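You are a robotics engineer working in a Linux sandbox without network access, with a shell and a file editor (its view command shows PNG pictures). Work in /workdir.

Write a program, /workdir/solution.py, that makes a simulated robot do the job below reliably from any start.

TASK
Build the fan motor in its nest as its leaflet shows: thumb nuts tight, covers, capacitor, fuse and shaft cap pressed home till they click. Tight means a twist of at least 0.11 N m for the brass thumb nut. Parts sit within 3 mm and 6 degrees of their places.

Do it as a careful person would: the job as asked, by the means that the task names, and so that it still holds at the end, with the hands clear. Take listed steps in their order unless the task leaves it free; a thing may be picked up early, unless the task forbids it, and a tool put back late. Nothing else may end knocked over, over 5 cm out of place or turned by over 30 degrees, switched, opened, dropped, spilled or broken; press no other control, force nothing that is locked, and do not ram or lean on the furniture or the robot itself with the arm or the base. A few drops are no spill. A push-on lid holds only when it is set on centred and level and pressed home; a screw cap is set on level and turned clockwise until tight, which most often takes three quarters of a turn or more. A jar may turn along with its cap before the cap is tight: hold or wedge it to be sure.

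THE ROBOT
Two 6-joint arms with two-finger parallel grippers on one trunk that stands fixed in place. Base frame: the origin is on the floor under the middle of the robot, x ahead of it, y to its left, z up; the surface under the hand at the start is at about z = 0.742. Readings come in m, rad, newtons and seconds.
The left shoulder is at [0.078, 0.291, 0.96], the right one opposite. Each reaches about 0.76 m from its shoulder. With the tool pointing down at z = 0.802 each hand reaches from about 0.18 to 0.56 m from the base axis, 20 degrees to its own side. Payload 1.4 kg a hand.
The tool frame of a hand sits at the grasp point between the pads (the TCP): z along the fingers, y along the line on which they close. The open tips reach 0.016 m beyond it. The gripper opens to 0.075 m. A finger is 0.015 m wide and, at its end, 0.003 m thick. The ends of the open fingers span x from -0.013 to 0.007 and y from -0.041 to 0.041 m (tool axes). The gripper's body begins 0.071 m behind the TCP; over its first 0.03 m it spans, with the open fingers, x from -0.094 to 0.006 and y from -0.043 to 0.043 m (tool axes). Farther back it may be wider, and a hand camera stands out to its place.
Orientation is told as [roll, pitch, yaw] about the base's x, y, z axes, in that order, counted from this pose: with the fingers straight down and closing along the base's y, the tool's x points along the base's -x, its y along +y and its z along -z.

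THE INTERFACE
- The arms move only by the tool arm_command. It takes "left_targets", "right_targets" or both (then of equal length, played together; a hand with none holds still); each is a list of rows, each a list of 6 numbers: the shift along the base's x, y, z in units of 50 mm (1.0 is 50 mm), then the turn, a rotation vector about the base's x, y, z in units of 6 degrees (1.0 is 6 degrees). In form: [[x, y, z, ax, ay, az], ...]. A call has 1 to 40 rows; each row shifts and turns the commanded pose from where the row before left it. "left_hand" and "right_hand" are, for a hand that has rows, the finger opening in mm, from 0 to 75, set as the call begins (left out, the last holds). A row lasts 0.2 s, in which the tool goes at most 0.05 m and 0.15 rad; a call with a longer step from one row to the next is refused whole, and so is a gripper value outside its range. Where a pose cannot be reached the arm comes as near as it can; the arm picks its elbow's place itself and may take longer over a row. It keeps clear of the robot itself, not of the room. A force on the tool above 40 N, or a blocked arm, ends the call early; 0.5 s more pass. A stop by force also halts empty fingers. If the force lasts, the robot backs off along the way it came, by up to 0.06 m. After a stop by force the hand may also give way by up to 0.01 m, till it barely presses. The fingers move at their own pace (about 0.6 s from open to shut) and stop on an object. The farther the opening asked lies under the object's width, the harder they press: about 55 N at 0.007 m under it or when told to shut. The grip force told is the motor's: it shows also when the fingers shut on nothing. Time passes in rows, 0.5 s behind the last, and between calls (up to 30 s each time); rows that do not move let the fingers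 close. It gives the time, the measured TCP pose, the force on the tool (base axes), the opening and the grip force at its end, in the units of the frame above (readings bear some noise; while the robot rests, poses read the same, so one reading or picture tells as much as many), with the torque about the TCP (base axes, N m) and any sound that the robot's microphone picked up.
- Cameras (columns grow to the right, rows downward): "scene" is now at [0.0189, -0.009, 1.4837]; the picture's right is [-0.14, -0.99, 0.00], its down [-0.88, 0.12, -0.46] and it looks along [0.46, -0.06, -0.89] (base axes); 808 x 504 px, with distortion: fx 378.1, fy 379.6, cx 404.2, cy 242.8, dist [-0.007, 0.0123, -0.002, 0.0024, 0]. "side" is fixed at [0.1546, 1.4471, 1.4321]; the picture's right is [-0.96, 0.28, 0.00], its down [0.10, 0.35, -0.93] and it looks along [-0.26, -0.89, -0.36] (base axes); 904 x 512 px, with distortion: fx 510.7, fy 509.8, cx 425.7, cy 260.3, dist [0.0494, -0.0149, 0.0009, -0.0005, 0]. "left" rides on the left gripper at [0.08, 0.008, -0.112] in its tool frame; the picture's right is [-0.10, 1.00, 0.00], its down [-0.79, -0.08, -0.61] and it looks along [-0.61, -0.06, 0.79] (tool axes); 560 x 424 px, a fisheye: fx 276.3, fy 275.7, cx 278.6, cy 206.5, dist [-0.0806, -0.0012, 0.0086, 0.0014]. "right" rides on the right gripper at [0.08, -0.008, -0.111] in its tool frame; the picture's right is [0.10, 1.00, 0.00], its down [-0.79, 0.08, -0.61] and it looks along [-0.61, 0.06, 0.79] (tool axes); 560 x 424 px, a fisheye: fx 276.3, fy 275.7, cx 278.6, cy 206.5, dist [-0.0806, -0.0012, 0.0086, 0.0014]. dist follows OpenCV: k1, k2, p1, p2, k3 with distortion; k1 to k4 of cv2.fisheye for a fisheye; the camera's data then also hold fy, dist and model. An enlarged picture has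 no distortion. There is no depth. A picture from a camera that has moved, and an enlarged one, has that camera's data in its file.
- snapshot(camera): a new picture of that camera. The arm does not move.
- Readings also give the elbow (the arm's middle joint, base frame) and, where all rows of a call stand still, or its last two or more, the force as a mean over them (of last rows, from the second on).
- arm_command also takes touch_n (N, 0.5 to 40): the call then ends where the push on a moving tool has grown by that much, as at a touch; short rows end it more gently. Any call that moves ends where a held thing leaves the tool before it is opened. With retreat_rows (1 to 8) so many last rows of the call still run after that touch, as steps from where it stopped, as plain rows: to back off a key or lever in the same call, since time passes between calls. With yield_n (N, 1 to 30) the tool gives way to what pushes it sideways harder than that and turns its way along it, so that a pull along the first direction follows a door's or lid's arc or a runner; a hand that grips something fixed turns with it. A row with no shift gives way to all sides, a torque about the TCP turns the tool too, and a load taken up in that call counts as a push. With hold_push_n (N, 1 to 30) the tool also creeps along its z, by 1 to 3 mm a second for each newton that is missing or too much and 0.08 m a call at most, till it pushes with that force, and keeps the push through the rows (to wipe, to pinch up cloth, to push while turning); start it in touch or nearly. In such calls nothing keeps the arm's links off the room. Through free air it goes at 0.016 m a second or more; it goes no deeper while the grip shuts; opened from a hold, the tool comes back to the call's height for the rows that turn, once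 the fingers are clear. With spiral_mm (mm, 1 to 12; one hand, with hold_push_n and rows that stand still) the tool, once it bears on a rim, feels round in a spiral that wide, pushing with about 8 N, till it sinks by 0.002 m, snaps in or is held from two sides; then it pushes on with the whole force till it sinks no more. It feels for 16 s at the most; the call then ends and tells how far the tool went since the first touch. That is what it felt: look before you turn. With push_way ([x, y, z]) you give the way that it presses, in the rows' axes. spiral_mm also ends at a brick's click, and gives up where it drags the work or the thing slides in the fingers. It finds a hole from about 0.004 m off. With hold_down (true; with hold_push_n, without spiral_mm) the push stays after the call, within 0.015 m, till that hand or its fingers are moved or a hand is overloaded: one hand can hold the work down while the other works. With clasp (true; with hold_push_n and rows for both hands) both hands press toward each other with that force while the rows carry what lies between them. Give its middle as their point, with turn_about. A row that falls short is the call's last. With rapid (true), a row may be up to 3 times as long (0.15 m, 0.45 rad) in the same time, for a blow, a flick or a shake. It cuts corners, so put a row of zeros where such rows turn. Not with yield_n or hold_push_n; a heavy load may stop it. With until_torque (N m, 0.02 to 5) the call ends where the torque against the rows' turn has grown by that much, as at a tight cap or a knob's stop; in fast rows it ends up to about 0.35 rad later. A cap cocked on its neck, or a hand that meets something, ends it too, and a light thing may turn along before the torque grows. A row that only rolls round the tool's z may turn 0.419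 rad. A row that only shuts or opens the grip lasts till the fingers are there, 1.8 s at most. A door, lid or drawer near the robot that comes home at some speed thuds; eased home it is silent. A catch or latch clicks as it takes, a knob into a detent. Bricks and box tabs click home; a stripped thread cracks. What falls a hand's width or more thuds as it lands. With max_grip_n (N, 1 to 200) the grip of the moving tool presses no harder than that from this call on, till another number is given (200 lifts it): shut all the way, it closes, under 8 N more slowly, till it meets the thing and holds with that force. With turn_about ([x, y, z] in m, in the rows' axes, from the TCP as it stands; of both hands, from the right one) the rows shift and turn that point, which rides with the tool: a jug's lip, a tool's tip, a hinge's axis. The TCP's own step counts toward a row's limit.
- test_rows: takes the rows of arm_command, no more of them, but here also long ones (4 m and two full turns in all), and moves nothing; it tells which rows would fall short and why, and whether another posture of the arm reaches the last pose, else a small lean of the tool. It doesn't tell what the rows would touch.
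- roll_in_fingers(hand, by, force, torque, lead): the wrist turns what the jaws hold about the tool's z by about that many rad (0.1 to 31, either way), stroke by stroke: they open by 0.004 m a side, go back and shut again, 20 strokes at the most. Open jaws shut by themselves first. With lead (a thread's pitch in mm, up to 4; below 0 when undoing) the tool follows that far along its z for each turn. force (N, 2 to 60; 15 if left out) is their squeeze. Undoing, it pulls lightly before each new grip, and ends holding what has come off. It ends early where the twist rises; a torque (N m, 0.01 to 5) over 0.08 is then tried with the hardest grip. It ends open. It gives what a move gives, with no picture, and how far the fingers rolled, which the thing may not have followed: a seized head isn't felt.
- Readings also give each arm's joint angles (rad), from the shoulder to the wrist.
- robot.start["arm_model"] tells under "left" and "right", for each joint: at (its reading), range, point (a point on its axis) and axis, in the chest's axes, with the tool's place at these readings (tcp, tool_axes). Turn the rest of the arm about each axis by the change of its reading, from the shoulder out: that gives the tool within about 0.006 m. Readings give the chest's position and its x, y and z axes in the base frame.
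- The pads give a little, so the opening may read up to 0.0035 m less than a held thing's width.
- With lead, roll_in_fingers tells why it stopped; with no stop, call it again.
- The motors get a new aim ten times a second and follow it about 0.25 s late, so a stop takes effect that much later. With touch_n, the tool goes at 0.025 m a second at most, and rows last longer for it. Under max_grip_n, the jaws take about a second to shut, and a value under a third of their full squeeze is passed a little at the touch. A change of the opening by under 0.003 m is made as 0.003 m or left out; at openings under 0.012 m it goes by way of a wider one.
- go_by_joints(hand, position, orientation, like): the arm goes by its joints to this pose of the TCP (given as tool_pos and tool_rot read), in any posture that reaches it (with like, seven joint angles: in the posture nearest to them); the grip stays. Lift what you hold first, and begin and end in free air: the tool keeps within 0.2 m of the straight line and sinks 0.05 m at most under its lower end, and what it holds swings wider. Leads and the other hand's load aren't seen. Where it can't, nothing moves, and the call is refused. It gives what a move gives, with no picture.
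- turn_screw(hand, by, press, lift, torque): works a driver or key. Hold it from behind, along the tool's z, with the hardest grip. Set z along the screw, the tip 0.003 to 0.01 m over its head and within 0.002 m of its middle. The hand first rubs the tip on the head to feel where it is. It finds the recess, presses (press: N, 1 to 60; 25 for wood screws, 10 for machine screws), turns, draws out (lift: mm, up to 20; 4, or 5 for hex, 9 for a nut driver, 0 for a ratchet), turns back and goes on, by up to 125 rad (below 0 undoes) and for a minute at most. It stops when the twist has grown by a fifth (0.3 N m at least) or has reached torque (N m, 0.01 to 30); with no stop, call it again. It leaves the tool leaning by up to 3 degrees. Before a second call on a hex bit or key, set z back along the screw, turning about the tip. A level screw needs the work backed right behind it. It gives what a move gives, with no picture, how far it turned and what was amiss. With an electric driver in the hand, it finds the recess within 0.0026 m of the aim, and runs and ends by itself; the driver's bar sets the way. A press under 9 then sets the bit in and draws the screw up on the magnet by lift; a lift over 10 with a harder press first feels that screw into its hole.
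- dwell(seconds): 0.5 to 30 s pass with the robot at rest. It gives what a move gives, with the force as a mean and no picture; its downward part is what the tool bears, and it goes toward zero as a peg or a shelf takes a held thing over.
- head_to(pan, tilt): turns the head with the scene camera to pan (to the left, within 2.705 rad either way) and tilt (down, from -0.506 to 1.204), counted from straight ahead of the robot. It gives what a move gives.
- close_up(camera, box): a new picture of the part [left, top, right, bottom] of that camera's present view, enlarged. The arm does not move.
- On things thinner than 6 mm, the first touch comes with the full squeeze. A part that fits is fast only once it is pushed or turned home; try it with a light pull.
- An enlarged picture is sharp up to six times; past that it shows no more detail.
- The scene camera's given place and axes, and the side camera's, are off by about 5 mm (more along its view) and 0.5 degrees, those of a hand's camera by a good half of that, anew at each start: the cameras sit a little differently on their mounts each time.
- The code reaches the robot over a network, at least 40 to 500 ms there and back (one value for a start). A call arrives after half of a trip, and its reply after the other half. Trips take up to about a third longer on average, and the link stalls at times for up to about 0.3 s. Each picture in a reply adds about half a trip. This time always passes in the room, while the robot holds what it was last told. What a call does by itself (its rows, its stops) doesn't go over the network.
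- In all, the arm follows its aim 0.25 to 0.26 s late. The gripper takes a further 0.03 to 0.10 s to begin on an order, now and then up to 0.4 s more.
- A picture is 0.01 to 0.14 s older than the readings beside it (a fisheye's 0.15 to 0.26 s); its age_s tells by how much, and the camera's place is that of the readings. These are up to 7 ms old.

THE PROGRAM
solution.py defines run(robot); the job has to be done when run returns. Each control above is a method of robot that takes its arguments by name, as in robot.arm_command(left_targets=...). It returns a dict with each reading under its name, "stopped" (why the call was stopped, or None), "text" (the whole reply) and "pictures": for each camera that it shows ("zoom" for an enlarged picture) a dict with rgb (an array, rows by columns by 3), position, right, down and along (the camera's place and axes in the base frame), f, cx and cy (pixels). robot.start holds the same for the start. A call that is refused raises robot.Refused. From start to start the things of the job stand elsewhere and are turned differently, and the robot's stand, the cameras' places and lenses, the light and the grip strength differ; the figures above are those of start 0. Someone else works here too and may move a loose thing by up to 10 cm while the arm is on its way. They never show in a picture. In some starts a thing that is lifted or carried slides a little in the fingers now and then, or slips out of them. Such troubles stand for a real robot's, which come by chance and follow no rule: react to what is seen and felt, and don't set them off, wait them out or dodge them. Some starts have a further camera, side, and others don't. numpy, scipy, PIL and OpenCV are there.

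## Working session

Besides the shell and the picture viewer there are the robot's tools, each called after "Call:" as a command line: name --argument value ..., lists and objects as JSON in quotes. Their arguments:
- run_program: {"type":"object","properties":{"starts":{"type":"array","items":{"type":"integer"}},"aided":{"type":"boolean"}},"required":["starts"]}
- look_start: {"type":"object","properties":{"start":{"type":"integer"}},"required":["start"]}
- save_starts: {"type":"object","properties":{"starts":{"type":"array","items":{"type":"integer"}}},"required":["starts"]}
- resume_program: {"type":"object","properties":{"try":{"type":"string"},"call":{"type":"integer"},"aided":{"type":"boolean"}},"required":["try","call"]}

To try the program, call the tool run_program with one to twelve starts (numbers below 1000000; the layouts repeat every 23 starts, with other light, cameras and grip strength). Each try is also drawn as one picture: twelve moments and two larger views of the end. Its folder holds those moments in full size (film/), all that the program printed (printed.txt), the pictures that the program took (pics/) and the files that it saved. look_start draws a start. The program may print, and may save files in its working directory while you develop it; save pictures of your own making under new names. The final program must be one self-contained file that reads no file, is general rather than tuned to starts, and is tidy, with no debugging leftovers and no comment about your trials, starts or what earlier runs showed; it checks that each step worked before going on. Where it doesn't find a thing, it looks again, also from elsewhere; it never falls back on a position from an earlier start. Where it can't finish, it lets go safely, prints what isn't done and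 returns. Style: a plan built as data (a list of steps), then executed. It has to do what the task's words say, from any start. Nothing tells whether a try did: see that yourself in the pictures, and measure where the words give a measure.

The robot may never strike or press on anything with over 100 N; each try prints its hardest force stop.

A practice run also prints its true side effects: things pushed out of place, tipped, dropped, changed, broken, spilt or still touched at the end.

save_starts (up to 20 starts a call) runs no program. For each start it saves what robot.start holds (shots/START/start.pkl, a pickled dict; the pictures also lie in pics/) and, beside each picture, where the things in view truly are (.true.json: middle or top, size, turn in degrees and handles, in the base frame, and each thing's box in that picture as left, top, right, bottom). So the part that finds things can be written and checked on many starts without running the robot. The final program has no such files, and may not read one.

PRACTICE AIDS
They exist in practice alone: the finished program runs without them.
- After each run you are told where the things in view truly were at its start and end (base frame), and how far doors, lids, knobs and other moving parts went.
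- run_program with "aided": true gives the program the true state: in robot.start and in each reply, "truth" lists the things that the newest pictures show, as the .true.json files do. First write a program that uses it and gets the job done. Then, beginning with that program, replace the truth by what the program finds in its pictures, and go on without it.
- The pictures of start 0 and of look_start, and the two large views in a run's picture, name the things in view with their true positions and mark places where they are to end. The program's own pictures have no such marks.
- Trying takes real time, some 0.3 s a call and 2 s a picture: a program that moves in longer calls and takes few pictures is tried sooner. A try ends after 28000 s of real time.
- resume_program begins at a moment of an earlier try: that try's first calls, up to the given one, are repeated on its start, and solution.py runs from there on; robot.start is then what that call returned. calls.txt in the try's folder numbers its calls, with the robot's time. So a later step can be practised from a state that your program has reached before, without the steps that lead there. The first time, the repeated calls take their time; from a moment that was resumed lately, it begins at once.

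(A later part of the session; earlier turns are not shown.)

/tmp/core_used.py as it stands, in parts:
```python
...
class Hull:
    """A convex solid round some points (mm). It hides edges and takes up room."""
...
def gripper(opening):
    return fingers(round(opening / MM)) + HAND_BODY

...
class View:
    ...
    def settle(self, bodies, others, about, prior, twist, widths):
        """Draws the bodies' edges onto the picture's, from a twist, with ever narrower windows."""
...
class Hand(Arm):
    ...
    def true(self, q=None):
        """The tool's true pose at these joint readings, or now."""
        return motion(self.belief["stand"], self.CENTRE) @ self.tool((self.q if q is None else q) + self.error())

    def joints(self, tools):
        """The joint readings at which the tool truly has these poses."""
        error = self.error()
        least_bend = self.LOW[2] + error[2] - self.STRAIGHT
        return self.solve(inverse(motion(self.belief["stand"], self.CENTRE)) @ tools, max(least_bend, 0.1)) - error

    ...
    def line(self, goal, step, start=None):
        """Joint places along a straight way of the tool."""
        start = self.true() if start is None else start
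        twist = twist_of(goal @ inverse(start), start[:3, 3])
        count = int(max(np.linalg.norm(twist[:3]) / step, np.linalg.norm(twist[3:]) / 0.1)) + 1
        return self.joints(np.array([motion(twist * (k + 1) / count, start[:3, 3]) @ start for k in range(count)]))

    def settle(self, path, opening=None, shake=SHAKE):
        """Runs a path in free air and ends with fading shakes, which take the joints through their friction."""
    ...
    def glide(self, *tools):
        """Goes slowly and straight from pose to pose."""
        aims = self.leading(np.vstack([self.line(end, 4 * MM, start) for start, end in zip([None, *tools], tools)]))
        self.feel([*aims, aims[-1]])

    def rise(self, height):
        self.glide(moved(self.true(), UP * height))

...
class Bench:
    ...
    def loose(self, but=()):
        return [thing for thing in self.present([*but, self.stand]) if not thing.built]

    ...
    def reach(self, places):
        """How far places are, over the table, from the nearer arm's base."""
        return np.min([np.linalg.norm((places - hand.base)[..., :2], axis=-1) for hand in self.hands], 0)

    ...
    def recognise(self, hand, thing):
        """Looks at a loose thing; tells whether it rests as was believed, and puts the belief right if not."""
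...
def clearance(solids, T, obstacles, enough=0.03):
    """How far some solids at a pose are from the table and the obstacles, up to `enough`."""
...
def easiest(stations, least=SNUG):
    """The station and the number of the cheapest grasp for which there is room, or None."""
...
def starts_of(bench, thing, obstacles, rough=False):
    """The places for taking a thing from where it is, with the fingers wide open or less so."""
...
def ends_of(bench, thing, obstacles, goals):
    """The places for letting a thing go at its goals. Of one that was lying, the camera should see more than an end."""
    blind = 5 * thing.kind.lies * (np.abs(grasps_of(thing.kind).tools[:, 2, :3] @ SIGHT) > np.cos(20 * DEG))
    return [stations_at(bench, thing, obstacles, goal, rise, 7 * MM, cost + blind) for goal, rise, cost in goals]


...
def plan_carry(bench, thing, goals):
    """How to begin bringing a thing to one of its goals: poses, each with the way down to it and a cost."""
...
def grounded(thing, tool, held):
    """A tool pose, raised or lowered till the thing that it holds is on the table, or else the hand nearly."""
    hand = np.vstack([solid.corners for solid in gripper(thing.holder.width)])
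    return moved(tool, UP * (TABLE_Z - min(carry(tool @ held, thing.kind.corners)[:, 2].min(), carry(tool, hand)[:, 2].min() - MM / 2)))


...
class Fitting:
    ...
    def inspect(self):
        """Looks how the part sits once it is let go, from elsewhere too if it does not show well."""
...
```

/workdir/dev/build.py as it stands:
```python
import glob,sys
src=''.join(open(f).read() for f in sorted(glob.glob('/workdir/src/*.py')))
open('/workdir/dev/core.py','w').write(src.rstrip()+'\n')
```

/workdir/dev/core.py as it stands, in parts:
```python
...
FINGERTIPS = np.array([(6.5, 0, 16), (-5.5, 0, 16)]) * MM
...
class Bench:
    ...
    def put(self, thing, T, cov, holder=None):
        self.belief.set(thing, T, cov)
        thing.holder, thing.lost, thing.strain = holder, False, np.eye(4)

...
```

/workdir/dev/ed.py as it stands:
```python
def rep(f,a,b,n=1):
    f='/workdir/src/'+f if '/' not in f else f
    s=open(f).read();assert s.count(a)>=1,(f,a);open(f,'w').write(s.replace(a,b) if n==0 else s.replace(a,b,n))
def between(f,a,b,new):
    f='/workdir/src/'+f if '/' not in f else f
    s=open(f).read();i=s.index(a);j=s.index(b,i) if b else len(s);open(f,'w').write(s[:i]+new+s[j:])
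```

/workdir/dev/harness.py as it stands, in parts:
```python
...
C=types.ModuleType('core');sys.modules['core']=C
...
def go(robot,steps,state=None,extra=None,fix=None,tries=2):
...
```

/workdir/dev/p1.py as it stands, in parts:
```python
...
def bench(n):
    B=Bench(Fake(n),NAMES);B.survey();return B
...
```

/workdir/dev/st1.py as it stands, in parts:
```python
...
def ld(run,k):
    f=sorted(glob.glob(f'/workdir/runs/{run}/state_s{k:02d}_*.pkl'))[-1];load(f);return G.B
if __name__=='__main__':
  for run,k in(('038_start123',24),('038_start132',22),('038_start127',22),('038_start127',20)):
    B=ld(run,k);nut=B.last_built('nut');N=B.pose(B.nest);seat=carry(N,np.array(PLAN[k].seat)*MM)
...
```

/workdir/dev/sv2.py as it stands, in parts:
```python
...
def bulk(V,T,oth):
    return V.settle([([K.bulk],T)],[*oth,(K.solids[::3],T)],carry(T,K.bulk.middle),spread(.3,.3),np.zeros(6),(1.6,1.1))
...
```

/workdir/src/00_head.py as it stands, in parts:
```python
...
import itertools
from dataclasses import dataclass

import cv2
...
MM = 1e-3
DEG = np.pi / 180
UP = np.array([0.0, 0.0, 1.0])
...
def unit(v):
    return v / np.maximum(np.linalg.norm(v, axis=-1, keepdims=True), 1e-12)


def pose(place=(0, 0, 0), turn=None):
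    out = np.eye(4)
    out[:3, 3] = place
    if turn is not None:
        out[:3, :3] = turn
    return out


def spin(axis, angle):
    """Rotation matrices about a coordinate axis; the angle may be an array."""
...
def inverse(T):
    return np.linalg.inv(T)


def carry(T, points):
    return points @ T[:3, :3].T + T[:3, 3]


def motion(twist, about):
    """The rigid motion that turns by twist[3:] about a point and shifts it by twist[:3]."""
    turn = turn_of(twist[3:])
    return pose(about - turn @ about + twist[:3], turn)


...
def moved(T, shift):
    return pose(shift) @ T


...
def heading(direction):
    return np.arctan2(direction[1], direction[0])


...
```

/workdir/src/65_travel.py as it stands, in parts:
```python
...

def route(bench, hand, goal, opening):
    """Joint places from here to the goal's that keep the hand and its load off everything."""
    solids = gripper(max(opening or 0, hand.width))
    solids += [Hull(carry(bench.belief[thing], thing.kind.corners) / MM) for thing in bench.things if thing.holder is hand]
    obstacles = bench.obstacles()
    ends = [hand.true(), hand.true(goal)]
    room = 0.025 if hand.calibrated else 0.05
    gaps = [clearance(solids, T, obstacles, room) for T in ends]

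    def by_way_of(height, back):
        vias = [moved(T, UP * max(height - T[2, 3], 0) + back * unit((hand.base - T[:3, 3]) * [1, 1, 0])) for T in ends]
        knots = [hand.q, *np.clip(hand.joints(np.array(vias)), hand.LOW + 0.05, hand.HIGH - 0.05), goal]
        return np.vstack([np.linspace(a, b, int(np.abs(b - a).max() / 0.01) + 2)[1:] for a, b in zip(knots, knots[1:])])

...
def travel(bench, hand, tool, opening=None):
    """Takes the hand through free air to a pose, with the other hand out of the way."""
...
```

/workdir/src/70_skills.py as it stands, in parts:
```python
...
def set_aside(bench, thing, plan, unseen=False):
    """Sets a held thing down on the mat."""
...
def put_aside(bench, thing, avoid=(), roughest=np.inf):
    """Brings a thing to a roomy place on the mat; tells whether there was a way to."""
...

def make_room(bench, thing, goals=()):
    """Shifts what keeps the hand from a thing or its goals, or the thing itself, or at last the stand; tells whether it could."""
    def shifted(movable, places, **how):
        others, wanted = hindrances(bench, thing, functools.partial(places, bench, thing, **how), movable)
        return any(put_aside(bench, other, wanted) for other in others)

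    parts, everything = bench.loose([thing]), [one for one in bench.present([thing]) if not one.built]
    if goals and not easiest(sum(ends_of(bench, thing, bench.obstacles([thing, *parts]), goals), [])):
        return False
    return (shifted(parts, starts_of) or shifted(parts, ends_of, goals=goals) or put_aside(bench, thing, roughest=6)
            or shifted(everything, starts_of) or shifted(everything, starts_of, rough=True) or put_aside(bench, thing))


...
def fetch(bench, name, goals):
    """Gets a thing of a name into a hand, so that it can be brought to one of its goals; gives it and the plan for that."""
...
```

```bash
cd /workdir/dev; python - <<'E'
from ed import *
rep('00_head.py','from dataclasses import dataclass\n','from dataclasses import dataclass, replace\n')
rep('70_skills.py','''def make_room(bench, thing, goals=()):''','''def raking_poses(bench, thing, out):
    """Goals for the stand in which its side bears on a thing and its rim reaches down behind it."""
    corners = carry(bench.pose(thing), thing.kind.corners)
    behind = corners.mean(0) + out * (np.ptp(corners @ out) / 2 + 5 * MM)
    hook = pose(np.r_[behind[:2], corners[:, 2].max()], spin(2, heading(out)) @ spin(1, -80 * DEG))
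    body = bench.stand.kind.bulk
    return [(hook @ pose((body.half[0], 0, -body.z[0]), spin(2, yaw * DEG)), 0.02, 0) for yaw in range(0, 360, 15)]


def rake(bench, thing):
    """Draws a small thing that no grasp reaches nearer with the stand's rim; tells whether there was a way to."""
    stand, middle = bench.stand, carry(bench.pose(thing), thing.kind.middle)
    out = unit(min(((middle - hand.base) * [1, 1, 0] for hand in bench.hands), key=np.linalg.norm))
    goals = raking_poses(bench, thing, out)
    if thing.kind.radius > 0.03 or bench.reach(middle) < 0.69 or stand.lost or not plan_carry(bench, stand, goals):
        return False
    plan = fetch(bench, "stand", goals)[1]
    hand, obstacles = plan.hand, bench.obstacles([thing])
    back = replace(plan, tool=grounded(stand, hand.true(), bench.belief[stand]))

    def room(tool):
        return clearance(gripper(hand.width) + load_of(bench, hand), tool, obstacles)

    travel(bench, hand, max((motion(np.r_[UP * 0.02, UP * aside], hand.base) @ plan.tool for aside in (0.11, -0.11)), key=room))
    bench.recognise(hand, thing)
    tool = raking_poses(bench, thing, out)[0][0] @ inverse(goals[0][0]) @ plan.tool
    way = max((0.08, 0.06, 0.04), key=lambda one: min(room(moved(tool, -out * one)), 0))
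    hand.settle(hand.line(moved(tool, UP * 0.02), 0.01))
    hand.glide(moved(tool, -UP * 3 * MM), moved(tool, -(out + 0.12 * UP) * way))
    hand.rise(0.035)
    bench.put(thing, moved(bench.pose(thing), -out * (way - 5 * MM)), bench.ON_TABLE * 4)
    set_aside(bench, stand, back)
    return True


def make_room(bench, thing, goals=()):''')
rep('70_skills.py','''or shifted(everything, starts_of, rough=True) or put_aside(bench, thing))''','''or shifted(everything, starts_of, rough=True) or put_aside(bench, thing, roughest=12)
            or rake(bench, thing) or put_aside(bench, thing))''')
rep('65_travel.py','''def route(bench, hand, goal, opening):''','''def load_of(bench, hand):
    """What a hand holds, as solids in the tool's frame."""
    return [Hull(carry(bench.belief[thing], thing.kind.corners) / MM) for thing in bench.things if thing.holder is hand]


def route(bench, hand, goal, opening):''')
rep('65_travel.py','''    solids = gripper(max(opening or 0, hand.width))
    solids += [Hull(carry(bench.belief[thing], thing.kind.corners) / MM) for thing in bench.things if thing.holder is hand]
    obstacles = bench.obstacles()
''','''    solids, obstacles = gripper(max(opening or 0, hand.width)) + load_of(bench, hand), bench.obstacles()
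''')
E
python build.py; cat > k3.py <<'E'
from st1 import *
import time
for run,k,nm in(('053_start173',27,'nut'),('047_start163',15,'shaft cap'),('047_start163',34,'shaft cap'),('047_start182',13,'spacer'),('056_start192',15,'shaft cap')):
    B=ld(run,k);t=max((t for t in B.loose() if t.name==nm),key=lambda t:B.reach(B.pose(t)[:3,3]));m=carry(B.pose(t),t.kind.middle)
    out=unit(min(((m-h.base)*[1,1,0] for h in B.hands),key=np.linalg.norm));g=raking_poses(B,t,out);t0=time.time()
    e=easiest(sum(ends_of(B,B.stand,B.obstacles([B.stand]),g),[]));p=plan_carry(B,B.stand,g)
    print(run,k,nm,'reach %.3f'%B.reach(m),'leaflet',carry(inverse(B.leaflet),m)*1e3,B.stand.kind.bulk.half*1e3,p and (p.hand.side,p.final,round(p.cost,1)),'%.0fs'%(time.time()-t0))
    if e:s,k=e;T=s.tools[k];print('   end pitch %.0f'%(np.arctan2(-T[2,0],-T[2,2])/DEG),s.hand.joints(T)*1e3,'room %.1f'%(clearance(gripper(.052),T,B.obstacles([B.stand]))*1e3),'own %.1f'%(1e3*clearance(B.stand.kind.solids,s.pose,B.obstacles([B.stand,t]))),carry(inverse(s.pose)@T,FINGERTIPS).ravel()*1e3)
print(__import__('resource').getrusage(0).ru_maxrss/1024)
E
python k3.py
```

```text
053_start173 27 nut reach 0.743 leaflet [144.1 -90.3   6.2] [33.4 33.4] ('right', np.True_, np.float64(6.5)) 0s
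   end pitch 64 [ 182.5 1412.8 -932.1   20.4   39.2  -17.1] room 15.7 own 13.2 [-7.7  4.4 38.3  2.3 -1.3 35. ]
047_start163 15 shaft cap reach 0.719 leaflet [ 186.8 -152.2    7. ] [33.4 33.4] None 0s
   end pitch 56 [ 223.  1320.1 -871.1  104.6  -65.1  -42.9] room 16.3 own 6.0 [-8.  -4.6 32.9  1.4  0.8 28. ]
047_start163 34 shaft cap reach 0.356 leaflet [-330.1 -300.     7.3] [33.4 33.4] None 2s
   end pitch 8 [-959.9  526.8  299.4  627.7   -7.3   58.3] room 14.1 own 14.5 [-4.   6.9 39.4 -2.2  3.7 28. ]
047_start182 13 spacer reach 0.619 leaflet [-14.5 -49.1   5.7] [33.4 33.4] None 1s
056_start192 15 shaft cap reach 0.621 leaflet [-85.4 -91.3   6.1] [33.4 33.4] None 1s
121.390625
```

```bash
cd /workdir/dev; python - <<'E'
from ed import *
rep('70_skills.py','body = bench.stand.kind.bulk','body = bench.stand.kind.solids[1]')
E
python build.py; python k3.py; python - <<'E'
import sys;sys.path.insert(0,'/workdir/dev')
from st1 import *
B=ld('047_start163',15);T=B.pose(B.stand);print(T[:3,3],B.reach(T[:3,3]),B.stand.lost,easiest(sum(starts_of(B,B.stand,B.obstacles([B.stand])),[])))
E
```

```text
053_start173 27 nut reach 0.743 leaflet [144.1 -90.3   6.2] [33.4 33.4] ('right', np.True_, np.float64(7.9)) 0s
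   end pitch 64 [  182.7  1502.3 -1081.9    80.7    39.1   -17. ] room 9.2 own 4.7 [-7.7  4.4 38.3  2.3 -1.3 35. ]
047_start163 15 shaft cap reach 0.719 leaflet [ 186.8 -152.2    7. ] [33.4 33.4] None 0s
   end pitch 56 [ 223.  1330.  -861.6   85.1  -65.1  -42.9] room 13.4 own 1.5 [ 6.6  6.6 39.9 -1.2 -1.2 35. ]
047_start163 34 shaft cap reach 0.356 leaflet [-330.1 -300.     7.3] [33.4 33.4] None 2s
   end pitch 4 [-961.4  624.4  182.2  717.    -5.1   57. ] room 13.5 own 6.0 [ 6.6 -3.8 39.6  4.1 -2.4 28. ]
047_start182 13 spacer reach 0.619 leaflet [-14.5 -49.1   5.7] [33.4 33.4] None 1s
056_start192 15 shaft cap reach 0.621 leaflet [-85.4 -91.3   6.1] [33.4 33.4] None 1s
121.48828125
[ 0.7 -0.1  0.7] 0.6618354593931527 False None
```

```bash
cd /workdir/dev; cat > k4.py <<'E'
from st1 import *
import inspect
src=inspect.getsource(C.raking_poses)
for run,k in(('053_start173',27),('038_start127',27)):
  for tilt in(80,82,84,86,88):
    exec(src.replace('-80','-%d'%tilt),C.__dict__);o=[]
    B=ld(run,k);t=[t for t in B.things if t.name=='nut' and not t.built][0];T0=B.pose(t);m=carry(T0,t.kind.middle)
    out=unit(min(((m-h.base)*[1,1,0] for h in B.hands),key=np.linalg.norm))
    for d in(0,3,6,9,12,15):
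        B.put(t,moved(T0,out*d*MM),B.ON_TABLE)
        e=easiest(sum(ends_of(B,B.stand,B.obstacles([B.stand]),C.raking_poses(B,t,out)),[]))
        if e:s,j=e;T=s.tools[j];o.append('%d: p%.0f e%.0f r%.1f'%(d,np.arctan2(-T[2,0],-T[2,2])/DEG,s.hand.joints(T)[2]*1e3,clearance(gripper(.052),T,B.obstacles([B.stand]))*1e3))
    print(run,'%.3f'%B.reach(m),tilt,o)
E
ls ../runs/038_start127/state_s2[5-9]*; python k4.py
```

```text
053_start173 0.743 80 ['0: p64 e-1082 r9.2']
053_start173 0.743 82 ['0: p66 e-953 r2.4', '3: p66 e-1015 r2.4', '6: p66 e-1091 r2.4']
053_start173 0.743 84 ['0: p64 e-1026 r7.1', '3: p64 e-1105 r7.1']
053_start173 0.743 86 []
053_start173 0.743 88 ['0: p64 e-982 r4.8', '3: p64 e-1050 r4.8']ls: cannot access '../runs/038_start127/state_s2[5-9]*': No such file or directory
Traceback (most recent call last):
  File "/workdir/dev/k4.py", line 7, in <module>
    B=ld(run,k);t=[t for t in B.things if t.name=='nut' and not t.built][0];T0=B.pose(t);m=carry(T0,t.kind.middle)
  File "/workdir/dev/st1.py", line 8, in ld
    f=sorted(glob.glob(f'/workdir/runs/{run}/state_s{k:02d}_*.pkl'))[-1];load(f);return G.B
      ~~~~~~~~~~~~~~~~~~~~~~~~~~~~~~~~~~~~~~~~~~~~~~~~~~~~~~~~~~~~~~^^^^
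IndexError: list index out of range
```

```bash
cd /workdir; grep -n "def raking_poses" -A75 src/70_skills.py; cat dev/k4.py
```

```text
123:def raking_poses(bench, thing, out):
124-    """Goals for the stand in which its side bears on a thing and its rim reaches down behind it."""
125-    corners = carry(bench.pose(thing), thing.kind.corners)
126-    behind = corners.mean(0) + out * (np.ptp(corners @ out) / 2 + 5 * MM)
127-    hook = pose(np.r_[behind[:2], corners[:, 2].max()], spin(2, heading(out)) @ spin(1, -80 * DEG))
128-    body = bench.stand.kind.solids[1]
129-    return [(hook @ pose((body.half[0], 0, -body.z[0]), spin(2, yaw * DEG)), 0.02, 0) for yaw in range(0, 360, 15)]
130-
131-
132-def rake(bench, thing):
133-    """Draws a small thing that no grasp reaches nearer with the stand's rim; tells whether there was a way to."""
134-    stand, middle = bench.stand, carry(bench.pose(thing), thing.kind.middle)
135-    out = unit(min(((middle - hand.base) * [1, 1, 0] for hand in bench.hands), key=np.linalg.norm))
136-    goals = raking_poses(bench, thing, out)
137-    if thing.kind.radius > 0.03 or bench.reach(middle) < 0.69 or stand.lost or not plan_carry(bench, stand, goals):
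138-        return False
139-    plan = fetch(bench, "stand", goals)[1]
140-    hand, obstacles = plan.hand, bench.obstacles([thing])
141-    back = replace(plan, tool=grounded(stand, hand.true(), bench.belief[stand]))
142-
143-    def room(tool):
144-        return clearance(gripper(hand.width) + load_of(bench, hand), tool, obstacles)
145-
146-    travel(bench, hand, max((motion(np.r_[UP * 0.02, UP * aside], hand.base) @ plan.tool for aside in (0.11, -0.11)), key=room))
147-    bench.recognise(hand, thing)
148-    tool = raking_poses(bench, thing, out)[0][0] @ inverse(goals[0][0]) @ plan.tool
149-    way = max((0.08, 0.06, 0.04), key=lambda one: min(room(moved(tool, -out * one)), 0))
150-    hand.settle(hand.line(moved(tool, UP * 0.02), 0.01))
151-    hand.glide(moved(tool, -UP * 3 * MM), moved(tool, -(out + 0.12 * UP) * way))
152-    hand.rise(0.035)
153-    bench.put(thing, moved(bench.pose(thing), -out * (way - 5 * MM)), bench.ON_TABLE * 4)
154-    set_aside(bench, stand, back)
155-    return True
156-
157-
158-def make_room(bench, thing, goals=()):
159-    """Shifts what keeps the hand from a thing or its goals, or the thing itself, or at last the stand; tells whether it could."""
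160-    def shifted(movable, places, **how):
161-        others, wanted = hindrances(bench, thing, functools.partial(places, bench, thing, **how), movable)
162-        return any(put_aside(bench, other, wanted) for other in others)
163-
164-    parts, everything = bench.loose([thing]), [one for one in bench.present([thing]) if not one.built]
165-    if goals and not easiest(sum(ends_of(bench, thing, bench.obstacles([thing, *parts]), goals), [])):
166-        return False
167-    return (shifted(parts, starts_of) or shifted(parts, ends_of, goals=goals) or put_aside(bench, thing, roughest=6)
168-            or shifted(everything, starts_of) or shifted(everything, starts_of, rough=True) or put_aside(bench, thing, roughest=12)
169-            or rake(bench, thing) or put_aside(bench, thing))
170-
171-
172-def hiding_places(bench, kind):
173-    """Yields places where a thing was sought in vain, and then others that cover what the head camera cannot see."""
174-    places = [place for sought, place in bench.doubts if sought is kind][-2:]
175-    cells = bench.unseen[np.linalg.norm(bench.unseen - bench.pose(bench.nest)[:3, 3], axis=1) < 0.42]
176-    while places or len(cells):
177-        place = places.pop() if places else cells[cKDTree(cells).query_ball_point(cells, 0.1, return_length=True).argmax()]
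178-        cells = cells[np.linalg.norm(cells - place, axis=1) > 0.12]
179-        yield place
180-
181-
182-def seek(bench, name):
183-    """The loose thing of a name that is nearest to the nest; the hands' cameras look where the head's cannot."""
184-    for thorough, pitch in ((False, -0.6), (True, 0)):
185-        for place in hiding_places(bench, KINDS[name]):
186-            if bench.nearest_loose(name):
187-                break
188-            hand = min(bench.hands, key=lambda one: np.linalg.norm(one.base - place))
189-            with tolerated():
190-                travel(bench, hand, vantage(bench, hand, place, 0.28, 0, pitch))
191-                for found in bench.search(Survey(hand.picture(place[None], 0.14)), thorough, [(gripper(hand.width)[:3], hand.true())]):
192-                    found.hidden = True
193-    if not (thing := bench.nearest_loose(name)):
194-        raise Trouble(f"no {name} is in sight")
195-    return thing
196-
197-
198-def fetch(bench, name, goals):
from st1 import *
import inspect
src=inspect.getsource(C.raking_poses)
for run,k in(('053_start173',27),('038_start127',27)):
  for tilt in(80,82,84,86,88):
    exec(src.replace('-80','-%d'%tilt),C.__dict__);o=[]
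    B=ld(run,k);t=[t for t in B.things if t.name=='nut' and not t.built][0];T0=B.pose(t);m=carry(T0,t.kind.middle)
    out=unit(min(((m-h.base)*[1,1,0] for h in B.hands),key=np.linalg.norm))
    for d in(0,3,6,9,12,15):
        B.put(t,moved(T0,out*d*MM),B.ON_TABLE)
        e=easiest(sum(ends_of(B,B.stand,B.obstacles([B.stand]),C.raking_poses(B,t,out)),[]))
        if e:s,j=e;T=s.tools[j];o.append('%d: p%.0f e%.0f r%.1f'%(d,np.arctan2(-T[2,0],-T[2,2])/DEG,s.hand.joints(T)[2]*1e3,clearance(gripper(.052),T,B.obstacles([B.stand]))*1e3))
    print(run,'%.3f'%B.reach(m),tilt,o)
```

```bash
cd /workdir; grep -n "def make_room" -A60 src/70_skills.py; cat dev/harness.py; wc -l src/*
```

```text
158:def make_room(bench, thing, goals=()):
159-    """Shifts what keeps the hand from a thing or its goals, or the thing itself, or at last the stand; tells whether it could."""
160-    def shifted(movable, places, **how):
161-        others, wanted = hindrances(bench, thing, functools.partial(places, bench, thing, **how), movable)
162-        return any(put_aside(bench, other, wanted) for other in others)
163-
164-    parts, everything = bench.loose([thing]), [one for one in bench.present([thing]) if not one.built]
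165-    if goals and not easiest(sum(ends_of(bench, thing, bench.obstacles([thing, *parts]), goals), [])):
166-        return False
167-    return (shifted(parts, starts_of) or shifted(parts, ends_of, goals=goals) or put_aside(bench, thing, roughest=6)
168-            or shifted(everything, starts_of) or shifted(everything, starts_of, rough=True) or put_aside(bench, thing, roughest=12)
169-            or rake(bench, thing) or put_aside(bench, thing))
170-
171-
172-def hiding_places(bench, kind):
173-    """Yields places where a thing was sought in vain, and then others that cover what the head camera cannot see."""
174-    places = [place for sought, place in bench.doubts if sought is kind][-2:]
175-    cells = bench.unseen[np.linalg.norm(bench.unseen - bench.pose(bench.nest)[:3, 3], axis=1) < 0.42]
176-    while places or len(cells):
177-        place = places.pop() if places else cells[cKDTree(cells).query_ball_point(cells, 0.1, return_length=True).argmax()]
178-        cells = cells[np.linalg.norm(cells - place, axis=1) > 0.12]
179-        yield place
180-
181-
182-def seek(bench, name):
183-    """The loose thing of a name that is nearest to the nest; the hands' cameras look where the head's cannot."""
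184-    for thorough, pitch in ((False, -0.6), (True, 0)):
185-        for place in hiding_places(bench, KINDS[name]):
186-            if bench.nearest_loose(name):
187-                break
188-            hand = min(bench.hands, key=lambda one: np.linalg.norm(one.base - place))
189-            with tolerated():
190-                travel(bench, hand, vantage(bench, hand, place, 0.28, 0, pitch))
191-                for found in bench.search(Survey(hand.picture(place[None], 0.14)), thorough, [(gripper(hand.width)[:3], hand.true())]):
192-                    found.hidden = True
193-    if not (thing := bench.nearest_loose(name)):
194-        raise Trouble(f"no {name} is in sight")
195-    return thing
196-
197-
198-def fetch(bench, name, goals):
199-    """Gets a thing of a name into a hand, so that it can be brought to one of its goals; gives it and the plan for that."""
200-    thing = seek(bench, name)
201-    for _ in range(9):
202-        plan = plan_carry(bench, thing, goals)
203-        if plan is None:
204-            twin = first(one for one in bench.loose([thing]) if one.name == name and plan_carry(bench, one, goals))
205-            if not (twin or make_room(bench, thing, goals)):
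206-                raise Trouble(f"no grasp brings the {name} to its place")
207-            thing = twin or seek(bench, name)
208-        elif approach(bench, thing, plan):
209-            if not take(bench, thing, plan) or plan.final:
210-                plan = plan_held(bench, thing, goals)
211-            if plan.final:
212-                return thing, plan
213-            set_aside(bench, thing, plan)
214-    raise Trouble(f"the {name} was taken up too often")
215-
216-
217-def clear_hands(bench):
218-    """Puts down what the hands hold and takes them out of the way."""
"""dev harness: logging, overlays, state pickles"""
import sys,os,pickle,io,types,traceback,time
sys.path.insert(0,'/workdir/dev')
import numpy as np,cv2
np.set_printoptions(precision=1,suppress=True,linewidth=200)
C=types.ModuleType('core');sys.modules['core']=C
_src=open('/workdir/dev/core.py').read();open('core_used.py','w').write(_src);exec(compile(_src,os.path.abspath('core_used.py'),'exec'),C.__dict__)
from core import *
G=types.SimpleNamespace(n=0,t=0,B=None,R=None,truth=None,on=True,hook=None)
LOG=open('log.txt','w',buffering=1)
def log(*a): print(G.n,'%.0fs'%G.t,*a,file=LOG)
class Proxy:
    def __init__(s,r): s._r=r;s.start=r.start;s.Refused=r.Refused
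    def __getattr__(s,k):
        f=getattr(s._r,k)
        def g(**kw):
            G.n+=1;r=f(**kw);G.t=r.get('time_s',G.t);G.last=r
            if r.get('truth'):G.truth=r['truth']
            if r.get('stopped'):log('STOPPED',r['stopped'])
            for line in r.get('text','').split('\n'):
                if line and not line.startswith(('left','right','chest','head pan','time_s','stopped','stops so far')) and k!='close_up':log('TEXT',line[:260])
            return r
        return g
class P(pickle.Pickler):
    def persistent_id(s,o):
        if isinstance(o,Proxy):return 'robot'
        if isinstance(o,C.Kind):return next(k for k,v in {**KINDS,'nest':NEST}.items() if v is o)
        if isinstance(o,C.View):return 'none'
class U(pickle.Unpickler):
    def persistent_load(s,k): return G.R if k=='robot' else None if k=='none' else {**KINDS,'nest':NEST}[k]
def save(tag,*st):
    with open(f'state_{tag}_{G.n}.pkl','wb') as f:P(f).dump((G.n,G.B,st))
def load(path):
    G.n,G.B,st=U(open(path,'rb')).load()
    for t in G.B.things:
        if t.strain is None:t.strain=np.eye(4)
    for h in G.B.hands:h.__dict__.setdefault('sounds','');h.__dict__.setdefault('most_grip',200)
    G.B.__dict__.setdefault('frame',(808,504));G.B.__dict__.setdefault('shunned',[])
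    return st
def rel(T):
    N=G.B.pose(G.B.nest);L=inverse(N)@T;p=L[:3,3]/MM;p[2]=(T[2,3]-TABLE_Z)/MM
    return 'at %s tilt %s yaw %.1f'%(p,np.degrees(L[:2,2]),np.degrees(np.arctan2(L[1,0],L[0,0])))
def held(h): return next((t for t in G.B.things if t.holder is h),None) if G.B else None
def wrapm(cls,name,after=None,before=None):
    f=getattr(cls,name)
    def g(*a,**k):
        x=before(*a,**k) if before else None
        r=f(*a,**k)
        if after:after(r,x,*a,**k)
        return r
    setattr(cls,name,g)
def a_send(r,x,h,aims,*a,**k):
    if G.B is None or G.B.nest.lost:return
    t=held(h);who=[f.name for f in traceback.extract_stack()[:-2] if f.name not in('g','move','send','feel')][-2:]
    log(' ',h.side[0],'.'.join(who),len(aims),rel(G.B.pose(t)) if t else 'tcp %s'%(h.true()[:3,3]/MM),'F',h.wrench[:3],'w%.1f g%.0f'%(h.width/MM,h.squeeze),'Tz%.2f'%h.wrench[5] if 'stroke' in who else '')
wrapm(C.Hand,'send',a_send)
NL=open('nudge.txt','w',buffering=1)
def a_nudge(r,x,h,point,shift): print(*np.round(np.r_[x[0]*1e3,(x[1]-x[0])*1e3,(h.aim-x[0])*1e3,(h.q-x[0])*1e3,h.bias(h.q)*1e3,shift*1e3,(carry(h.true(),point)-carry(h.true(x[0]),point))*1e3,h.wrench[2]],2),file=NL)
wrapm(C.Hand,'nudge',a_nudge,lambda h,*a:(h.q,h.aim))
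def a_fit(r,x,*a,**k): G.fit=r
wrapm(C.View,'fit',a_fit)
def a_study(r,x,B,h,V,t,*a,**k):
    f=G.fit;tw=twist_of(f.motion,f.about)
    log('   see',t.name,'ok' if r else 'NO','sup %.2f n%d'%(f.support,f.count),'d',tw[:3]/MM,tw[3:]/DEG,rel(B.pose(t)) if t is not B.nest else '')
    if not hasattr(V,'im'):V.im=(255*(V.rgb/255.)**.75).astype(np.uint8);pickle.dump((dict(rgb=None,f=V.f,cx=V.centre[0],cy=V.centre[1]),V.camera,h.true(),h.width,t.name,x),open(f'v_{G.n}.pkl','wb'));cv2.imwrite(f'raw_{G.n}.png',V.rgb[...,::-1])
    cam=V.camera;V.camera=h.camera()
    Pt,_=V.edges(B.bodies(B.group(t)),B.in_the_way(h,V,t),8)
    for u in V.project(Pt):cv2.circle(V.im,tuple(int(round(x*16)) for x in u),18,((255,0,255) if t.holder else (0,255,255)) if r else (255,0,0),-1,cv2.LINE_AA,4)
    V.camera=cam;cv2.imwrite(f'look_{G.n}.jpg',V.im[::-1,::-1,::-1])
wrapm(C.Bench,'study',a_study,lambda B,h,V,t,*a,**k:B.pose(t))
def a_plan(p,x,B,t,*a,**k):
    pit=lambda T:np.arctan2(-T[2,0],-T[2,2])/DEG
    log('PLAN',t.name,p and '%s pitch %.0f>%.0f final %s cost %.1f open %.0f goal %s'%(p.hand.side,pit(B.pose(t)@p.grasp),pit(p.tool),p.final,p.cost,p.opening/MM,rel(p.goal)))
wrapm(C,'plan_carry',a_plan);wrapm(C,'plan_held',a_plan);wrapm(C,'plan_aside',a_plan);wrapm(C,'plan_rough',a_plan)
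wrapm(C.Bench,'read_marks',lambda r,x,B,h,t:t.kind.marks and log('   marks %.1f>%.1f'%(x,t.sure),'FLIP'*(not r)),lambda B,h,t:t.sure)
C.print=lambda *a:log('PRINT',*a)
wrapm(C.Bench,'recognise',lambda r,x,B,h,t:r or log('OTHERWISE',t.name,rel(B.pose(t))))
def a_over(S,x,B):
    G.S=S;cv2.imwrite(f'over_{G.n}.png',S.view.rgb[...,::-1])
wrapm(C.Bench,'overview',a_over)
def a_survey(r,x,B,*a,**k):
    G.B=B;log('SURVEY lost',[t.name for t in B.things if t.lost])
    V=G.S.view;im=V.rgb.copy()
    for u in V.project(V.edges(B.bodies(B.present()),(),4)[0]):cv2.circle(im,tuple(int(round(x*16)) for x in u),10,(255,0,255),-1,cv2.LINE_AA,4)
    cv2.imwrite(f'survey_{G.n}.jpg',im[...,::-1]);G.S=None
wrapm(C.Bench,'survey',a_survey)
wrapm(C.Bench,'aim_camera',lambda r,x,B,h:log('mount',r,'%.2f'%G.fit.support,twist_of(G.fit.motion,G.fit.about)*1e3))
def a_anchor(r,x,h):
    if G.B and not G.B.nest.lost:print(G.n,h.side[0],'refused'*(x[2] is h.reply),(h.reading-x[0])[:3,3]*1e3,'trim',h.trim*1e3,'dt %.1f'%(G.t-x[1]),file=AL)
AL=open('anchor.txt','w',buffering=1);wrapm(C.Arm,'anchor',a_anchor,lambda h:(h.reading,G.t,h.reply))
def a_cal(r,x,B,h): log('offsets',h.side,h.error()*1e3,'trim',h.trim*1e3)
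wrapm(C,'calibrate',a_cal)
wrapm(C,'turn_nut',lambda r,x,h,st,se,sw,an:log('TWIST %.3f sweep %.0f lean %.0f asked %.1f turns'%(r,sw/DEG,angle_between(st[:3,2],-UP)/DEG,an/6.28)))
wrapm(C,'fetch',lambda r,x,*a,**k:save('f%02d'%G.k,*r))
def go(robot,steps,state=None,extra=None,fix=None,tries=2):
    C.TRIES=tries
    G.R=Proxy(robot);k=-1;skip=None
    try:
        if state:
            import glob
            st=load(sorted(glob.glob(f'/workdir/runs/{state[0]}*/state_*_{state[1]}.pkl'))[-1])
            if st:
                f=C.fetch
                def once(*a,**kw): C.fetch=f;return st
                C.fetch=once
            if fix:fix(G.B)
        else: G.B=C.Bench(G.R,[s.part for s in PLAN if isinstance(s,Place)])
        for k in steps:
            G.k=k
            if k==skip:continue
            if C.fetch.__name__!='once':save('s%02d'%k)
            log('==== STEP',k,PLAN[k]);open('mem.txt','a').write('%d cpu %.0f peak %.0f\n'%(k,time.process_time(),__import__('resource').getrusage(0).ru_maxrss/1024))
            if not C.perform(G.B,PLAN[k]):
                print('GAVE UP at',k,PLAN[k],'call',G.n)
                if k not in(3,4,5,6,15,21,23,25,27,33,34):break
                skip=k+1 if k in(3,5,33) else None
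        save('s%02d'%(k+1))
        if extra:extra(G.B)
        else:
            with tolerated():C.clear_hands(G.B)
        print('done',G.n,'calls')
    except Exception as e:
        log(traceback.format_exc());print('FAIL at call',G.n,repr(e)[:200])
   111 src/00_head.py
   154 src/10_solids.py
   175 src/20_models.py
   241 src/30_vision.py
   194 src/35_survey.py
    57 src/40_belief.py
   122 src/45_arm.py
   186 src/50_hand.py
   309 src/55_bench.py
   325 src/60_planner.py
    96 src/65_travel.py
   228 src/70_skills.py
   201 src/72_fitting.py
    96 src/75_screw.py
   195 src/90_plan.py
  2690 total
```

```bash
cd /workdir/dev && python - <<'E'
from ed import *
rep('70_skills.py','''    hook = pose(np.r_[behind[:2], corners[:, 2].max()], spin(2, heading(out)) @ spin(1, -80 * DEG))
    body = bench.stand.kind.solids[1]
    return [(hook @ pose((body.half[0], 0, -body.z[0]), spin(2, yaw * DEG)), 0.02, 0) for yaw in range(0, 360, 15)]''','''    hooks = [pose(np.r_[behind[:2], corners[:, 2].max()], spin(2, heading(out)) @ spin(1, -tilt * DEG)) for tilt in (82, 84)]
    body = bench.stand.kind.solids[1]
    return [(hook @ pose((body.half[0], 0, -body.z[0]), spin(2, yaw * DEG)), 0.02, 0) for hook in hooks for yaw in range(0, 360, 15)]''')
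E
cd /workdir; python dev/build.py; sed -n 1,122p src/70_skills.py; grep -n "stand" src/20_models.py src/90_plan.py
```

```text
# ---------------------------------------------------------------- taking and setting down

def lookout(bench, thing, plan):
    """From where, in a thing's frame, the hand sees it before a grasp: back along the fingers, and higher for a better view."""
    hand, T = plan.hand, bench.pose(thing)
    back = np.clip(0.03 - carry(inverse(plan.grasp), thing.kind.corners)[:, 2].min(), 0.035, 0.09)
    tools = [moved(T @ plan.grasp @ pose(-UP * back), UP * rise) for rise in np.arange(0, 0.09, 0.02)]
    points, others, obstacles = carry(T, thing.kind.skin), bench.bodies(bench.present([thing])), bench.obstacles([thing])

    def merit(tool):
        camera = tool @ bench.belief[hand.mount]
        eye, local = camera[:3, 3], carry(inverse(camera), points)
        return ((in_sight(eye, points, others) & (local[:, 1] > -0.9 * local[:, 2])).mean() + 0.6 * min(unit(eye - points.mean(0))[2], 0.5)
                - 2 * tool[2, 3] + hand.reaches(tool, 0.02) + 100 * clearance(gripper(plan.opening), tool, obstacles, 0.006))

    return inverse(T) @ max(tools, key=merit)


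def approach(bench, thing, plan):
    """Brings the open hand over a thing, by sight; tells whether the thing rests as the plan took it to."""
    hand, over = plan.hand, lookout(bench, thing, plan)
    travel(bench, hand, bench.pose(thing) @ over, plan.opening)
    for _ in range(3):
        if not bench.recognise(hand, thing):
            return False
        if np.linalg.norm((bench.pose(thing) @ over - hand.true())[:3, 3]) < 3 * MM:
            break
        hand.settle(hand.line(bench.pose(thing) @ over, 0.01))
    return True


def descend(bench, thing, plan):
    """Lowers the open fingers round a thing, with more looks if the joints have far to go; gives the pose aimed at."""
    hand, tool, rises = plan.hand, bench.pose(thing) @ plan.grasp, (0.028, 0.014)
    if far := np.linalg.norm(hand.joints(tool) - hand.q) > 0.25:
        hand.glide(*(moved(tool, way_out(tool) * rise) for rise in (0.032, 0.022)))
        bench.look(hand, thing)
        tool, rises = bench.pose(thing) @ plan.grasp, (0.02, 0.014)
    for rises, within in ((rises, (1.3, 1.3, 4)), ((-2 * MM * plan.rough,), (1.8, 1.8, 1.5))):
        if far and len(rises) == 1 and hand.q[2] < -0.8:
            bench.belief.loosen(hand.wander, np.diag(hand.WANDER ** 2))
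            bench.look(hand, thing)
            tool = bench.pose(thing) @ plan.grasp
        hand.glide(*(moved(tool, way_out(tool) * rise) for rise in rises))
        hand.home_in(PAD, carry(tool, PAD) + way_out(tool) * rises[-1], within)
    return tool


def take(bench, thing, plan):
    """Grips a thing over which the hand stands, and lifts it; tells whether it sits in the fingers as was planned."""
    hand, kind, tool = plan.hand, thing.kind, descend(bench, thing, plan)
    thing.missed += (tool,)
    bench.belief.loosen(thing, bench.ON_TABLE * 4)
    overlap = carry(bench.pose(thing), kind.corners)[:, 2].max() - carry(tool, FINGERTIPS)[:, 2].min()
    if (hand.true() - tool)[2, 3] > np.clip(overlap - 3.5 * MM, 5 * MM, 9 * MM):
        hand.withdraw(0.035)
        raise Trouble(f"the fingers do not get down to the {thing.name}")
    hand.grip(plan.width - kind.squash * MM, LIGHT_GRIP if plan.rough else FULL_GRIP)
    thing.hidden, thing.home = False, bench.pose(thing)[:3, 3] if thing.home is None else thing.home
    if not (min(kind.jaws) * MM if plan.rough else plan.width) - 7 * MM < hand.width < plan.width + 2 * MM:
        let_go(bench, hand, min(plan.opening, hand.width + 8 * MM), (0.035,))
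        raise Trouble(f"the fingers did not close on the {thing.name}")
    held, thing.missed = inverse(hand.true()) @ bench.pose(thing), ()
    middle = carry(held, kind.middle)
    bench.put(thing, moved(held, [0, -middle[1], 0]), bench.IN_HAND, hand)
    hand.burden = kind.weight, middle
    if kind.squash < 10:
        across = np.r_[held[1, :3], 0]
        thing.strain = np.eye(4) + np.outer(across, across) * ((hand.width + MM) / plan.width - 1)
    hand.settle(hand.line(moved(hand.true(), UP * 0.035), 0.008))
    if plan.rough:
        return True
    bench.check_hold(hand, thing)
    return bench.read_marks(hand, thing) and angle_between(bench.belief[thing][:3, 2], held[:3, 2]) < 12 * DEG


def let_go(bench, hand, opening, rises):
    """Opens the fingers and draws the hand off."""
    for thing in bench.things:
        if thing.holder is hand:
            bench.put(thing, bench.pose(thing), spread(0.7, 1))
    hand.burden = None
    hand.send([hand.q + hand.bias(hand.q)] * 2)
    hand.grip(opening)
    hand.withdraw(*rises)


def set_aside(bench, thing, plan, unseen=False):
    """Sets a held thing down on the mat."""
    hand, goal = plan.hand, plan.tool @ inverse(plan.grasp)
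    travel(bench, hand, moved(plan.tool, UP * 0.02))
    if not unseen:
        bench.belief.loosen(thing, bench.IN_HAND)
        bench.check_hold(hand, thing)
    tool = goal @ inverse(bench.belief[thing])
    if not hand.reaches(tool, 0) or clearance(gripper(hand.width), tool, bench.obstacles(), 0.01) < 0:
        tool = plan.tool
    tool = moved(grounded(thing, tool, bench.belief[thing]), -UP * MM)
    hand.rub(tool, PAD, 1, 0, hand.line(tool, 3 * MM))
    if not unseen and (hand.true() - tool)[2, 3] > 13 * MM:
        bench.shunned.append(goal[:3, 3])
        hand.rise(0.03)
        raise Trouble(f"something is in the way where the {thing.name} was to be set down")
    let_go(bench, hand, plan.width + 14 * MM, (0.035,))
    middles = (carry(T, thing.kind.middle) for T in (bench.pose(thing), goal))
    bench.put(thing, moved(goal, np.subtract(*middles) * [1, 1, 0]), bench.ON_TABLE)


def put_aside(bench, thing, avoid=(), roughest=np.inf):
    """Brings a thing to a roomy place on the mat; tells whether there was a way to."""
    plan = plan_aside(bench, thing, avoid) or plan_rough(bench, thing, avoid, roughest)
    if plan and approach(bench, thing, plan):
        set_aside(bench, thing, plan if take(bench, thing, plan) else plan_held(bench, thing), plan.rough)
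        if plan.rough:
            thing.lost = True
            clear_hands(bench)
            bench.survey()
    return plan is not None


src/20_models.py:27:    stands: bool = True     # whether it is likely to be found standing
src/20_models.py:131:                      stands=False, lies=True, marks=label(9, 19, 30, (1, 19, 25), (-1, 2.5, 6))),
src/20_models.py:133:                 holds=(9,), jaws=(14, 22), turns=2, thumb=(0, 24), stands=False, lies=True, marks=label(7, 11, 24, (1, 15.5, 19.5), (-1, 13.1, 13.9), (-1, 2.5, 5.5))),
src/20_models.py:136:                      holds=(6,), jaws=(15, 15), thumb=(0, 23.3), stands=False, lies=True, marks=mouth(7.4, 20, 23.3)),
src/20_models.py:144:    "stand": Kind([Prism(33.4, (0, 7.8), bevel=0.5), Prism(26.1, (7.8, 44.8), bore=4.8, bevel=0.5, shows="tsT")],
src/90_plan.py:97:    """Return the wooden stand, unturned, if it had to make way."""
src/90_plan.py:100:        return "put the stand back"
src/90_plan.py:103:        home = bench.stand.home
src/90_plan.py:104:        if home is not None and np.linalg.norm((T := bench.pose(seek(bench, "stand")))[:3, 3] - home) > 15 * MM:
src/90_plan.py:105:            set_aside(bench, *fetch(bench, "stand", [(pose(home, T[:3, :3]), 0.035, 0)]))
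```

```bash
cd /workdir; cp solution.py dev/sol056.py; cat > solution.py <<'E'
import sys;sys.path.insert(0,'/workdir/dev')
from harness import *
def run(robot): go(robot,[26,36],('047_start173',1231),tries=3)
E
```

```text
(no output)
```

Call:
resume_program --try "047_start173" --call 1231

```text
start 173: the program ran to its end; ended at 2988 s after 89 calls; force stops 0; side effects: mo block tipped; mo block was pushed out of place; picture: runs/059_start173/film.png
truly, at the start (base frame, m): stator middle [0.446, 0.083, 0.763], turned 127.0 degrees; rotor middle [0.76, -0.158, 0.809], turned 172.0 degrees; front motor shield middle [0.636, -0.243, 0.756], turned -61.0 degrees; bronze bush middle [0.259, -0.015, 0.752], turned 141.0 degrees; felt ring middle [0.411, -0.194, 0.75], turned 9.0 degrees; red spacer middle [0.52, -0.308, 0.748], turned 19.0 degrees; bronze bush middle [0.59, 0.044, 0.752], turned -90.0 degrees; felt ring middle [0.38, 0.02, 0.75], turned 107.0 degrees; red spacer middle [0.48, -0.229, 0.748], turned -151.0 degrees; brass thumb nut middle [0.551, 0.076, 0.749], turned 86.0 degrees; brass thumb nut middle [0.787, -0.155, 0.749], turned -166.0 degrees; brass thumb nut middle [0.632, -0.007, 0.749], turned -35.0 degrees; brass thumb nut middle [0.528, -0.186, 0.749], turned -69.0 degrees; black bearing cover middle [0.473, -0.144, 0.754], turned -1.0 degrees; blue bearing cover middle [0.614, -0.357, 0.754], turned 28.0 degrees; black capacitor middle [0.383, -0.122, 0.751], turned 19.0 degrees
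truly, at the end (base frame, m): stator middle [0.546, -0.067, 0.801], turned 135.0 degrees; rotor middle [0.546, -0.067, 0.824], turned -157.0 degrees; front motor shield middle [0.546, -0.067, 0.824], turned -45.0 degrees; bronze bush middle [0.259, -0.015, 0.752], turned 141.0 degrees; felt ring middle [0.547, -0.066, 0.763], turned -54.0 degrees; red spacer middle [0.547, -0.067, 0.817], turned 34.0 degrees; bronze bush middle [0.547, -0.066, 0.765], turned -71.0 degrees; felt ring middle [0.38, 0.02, 0.75], turned 107.0 degrees; red spacer middle [0.547, -0.067, 0.784], turned -174.0 degrees; brass thumb nut middle [0.502, -0.066, 0.84], turned 71.0 degrees; brass thumb nut middle [0.789, -0.155, 0.749], turned -168.0 degrees; brass thumb nut middle [0.591, -0.066, 0.836], turned -23.0 degrees; brass thumb nut middle [0.547, -0.022, 0.836], turned -116.0 degrees; black bearing cover middle [0.547, -0.066, 0.768], turned -28.0 degrees; blue bearing cover middle [0.614, -0.357, 0.754], turned 28.0 degrees; black capacitor middle [0.593, -0.113, 0.77], turned -44.0 degrees
GAVE UP at 26 set the nut in call 1320
done 1320 calls
```

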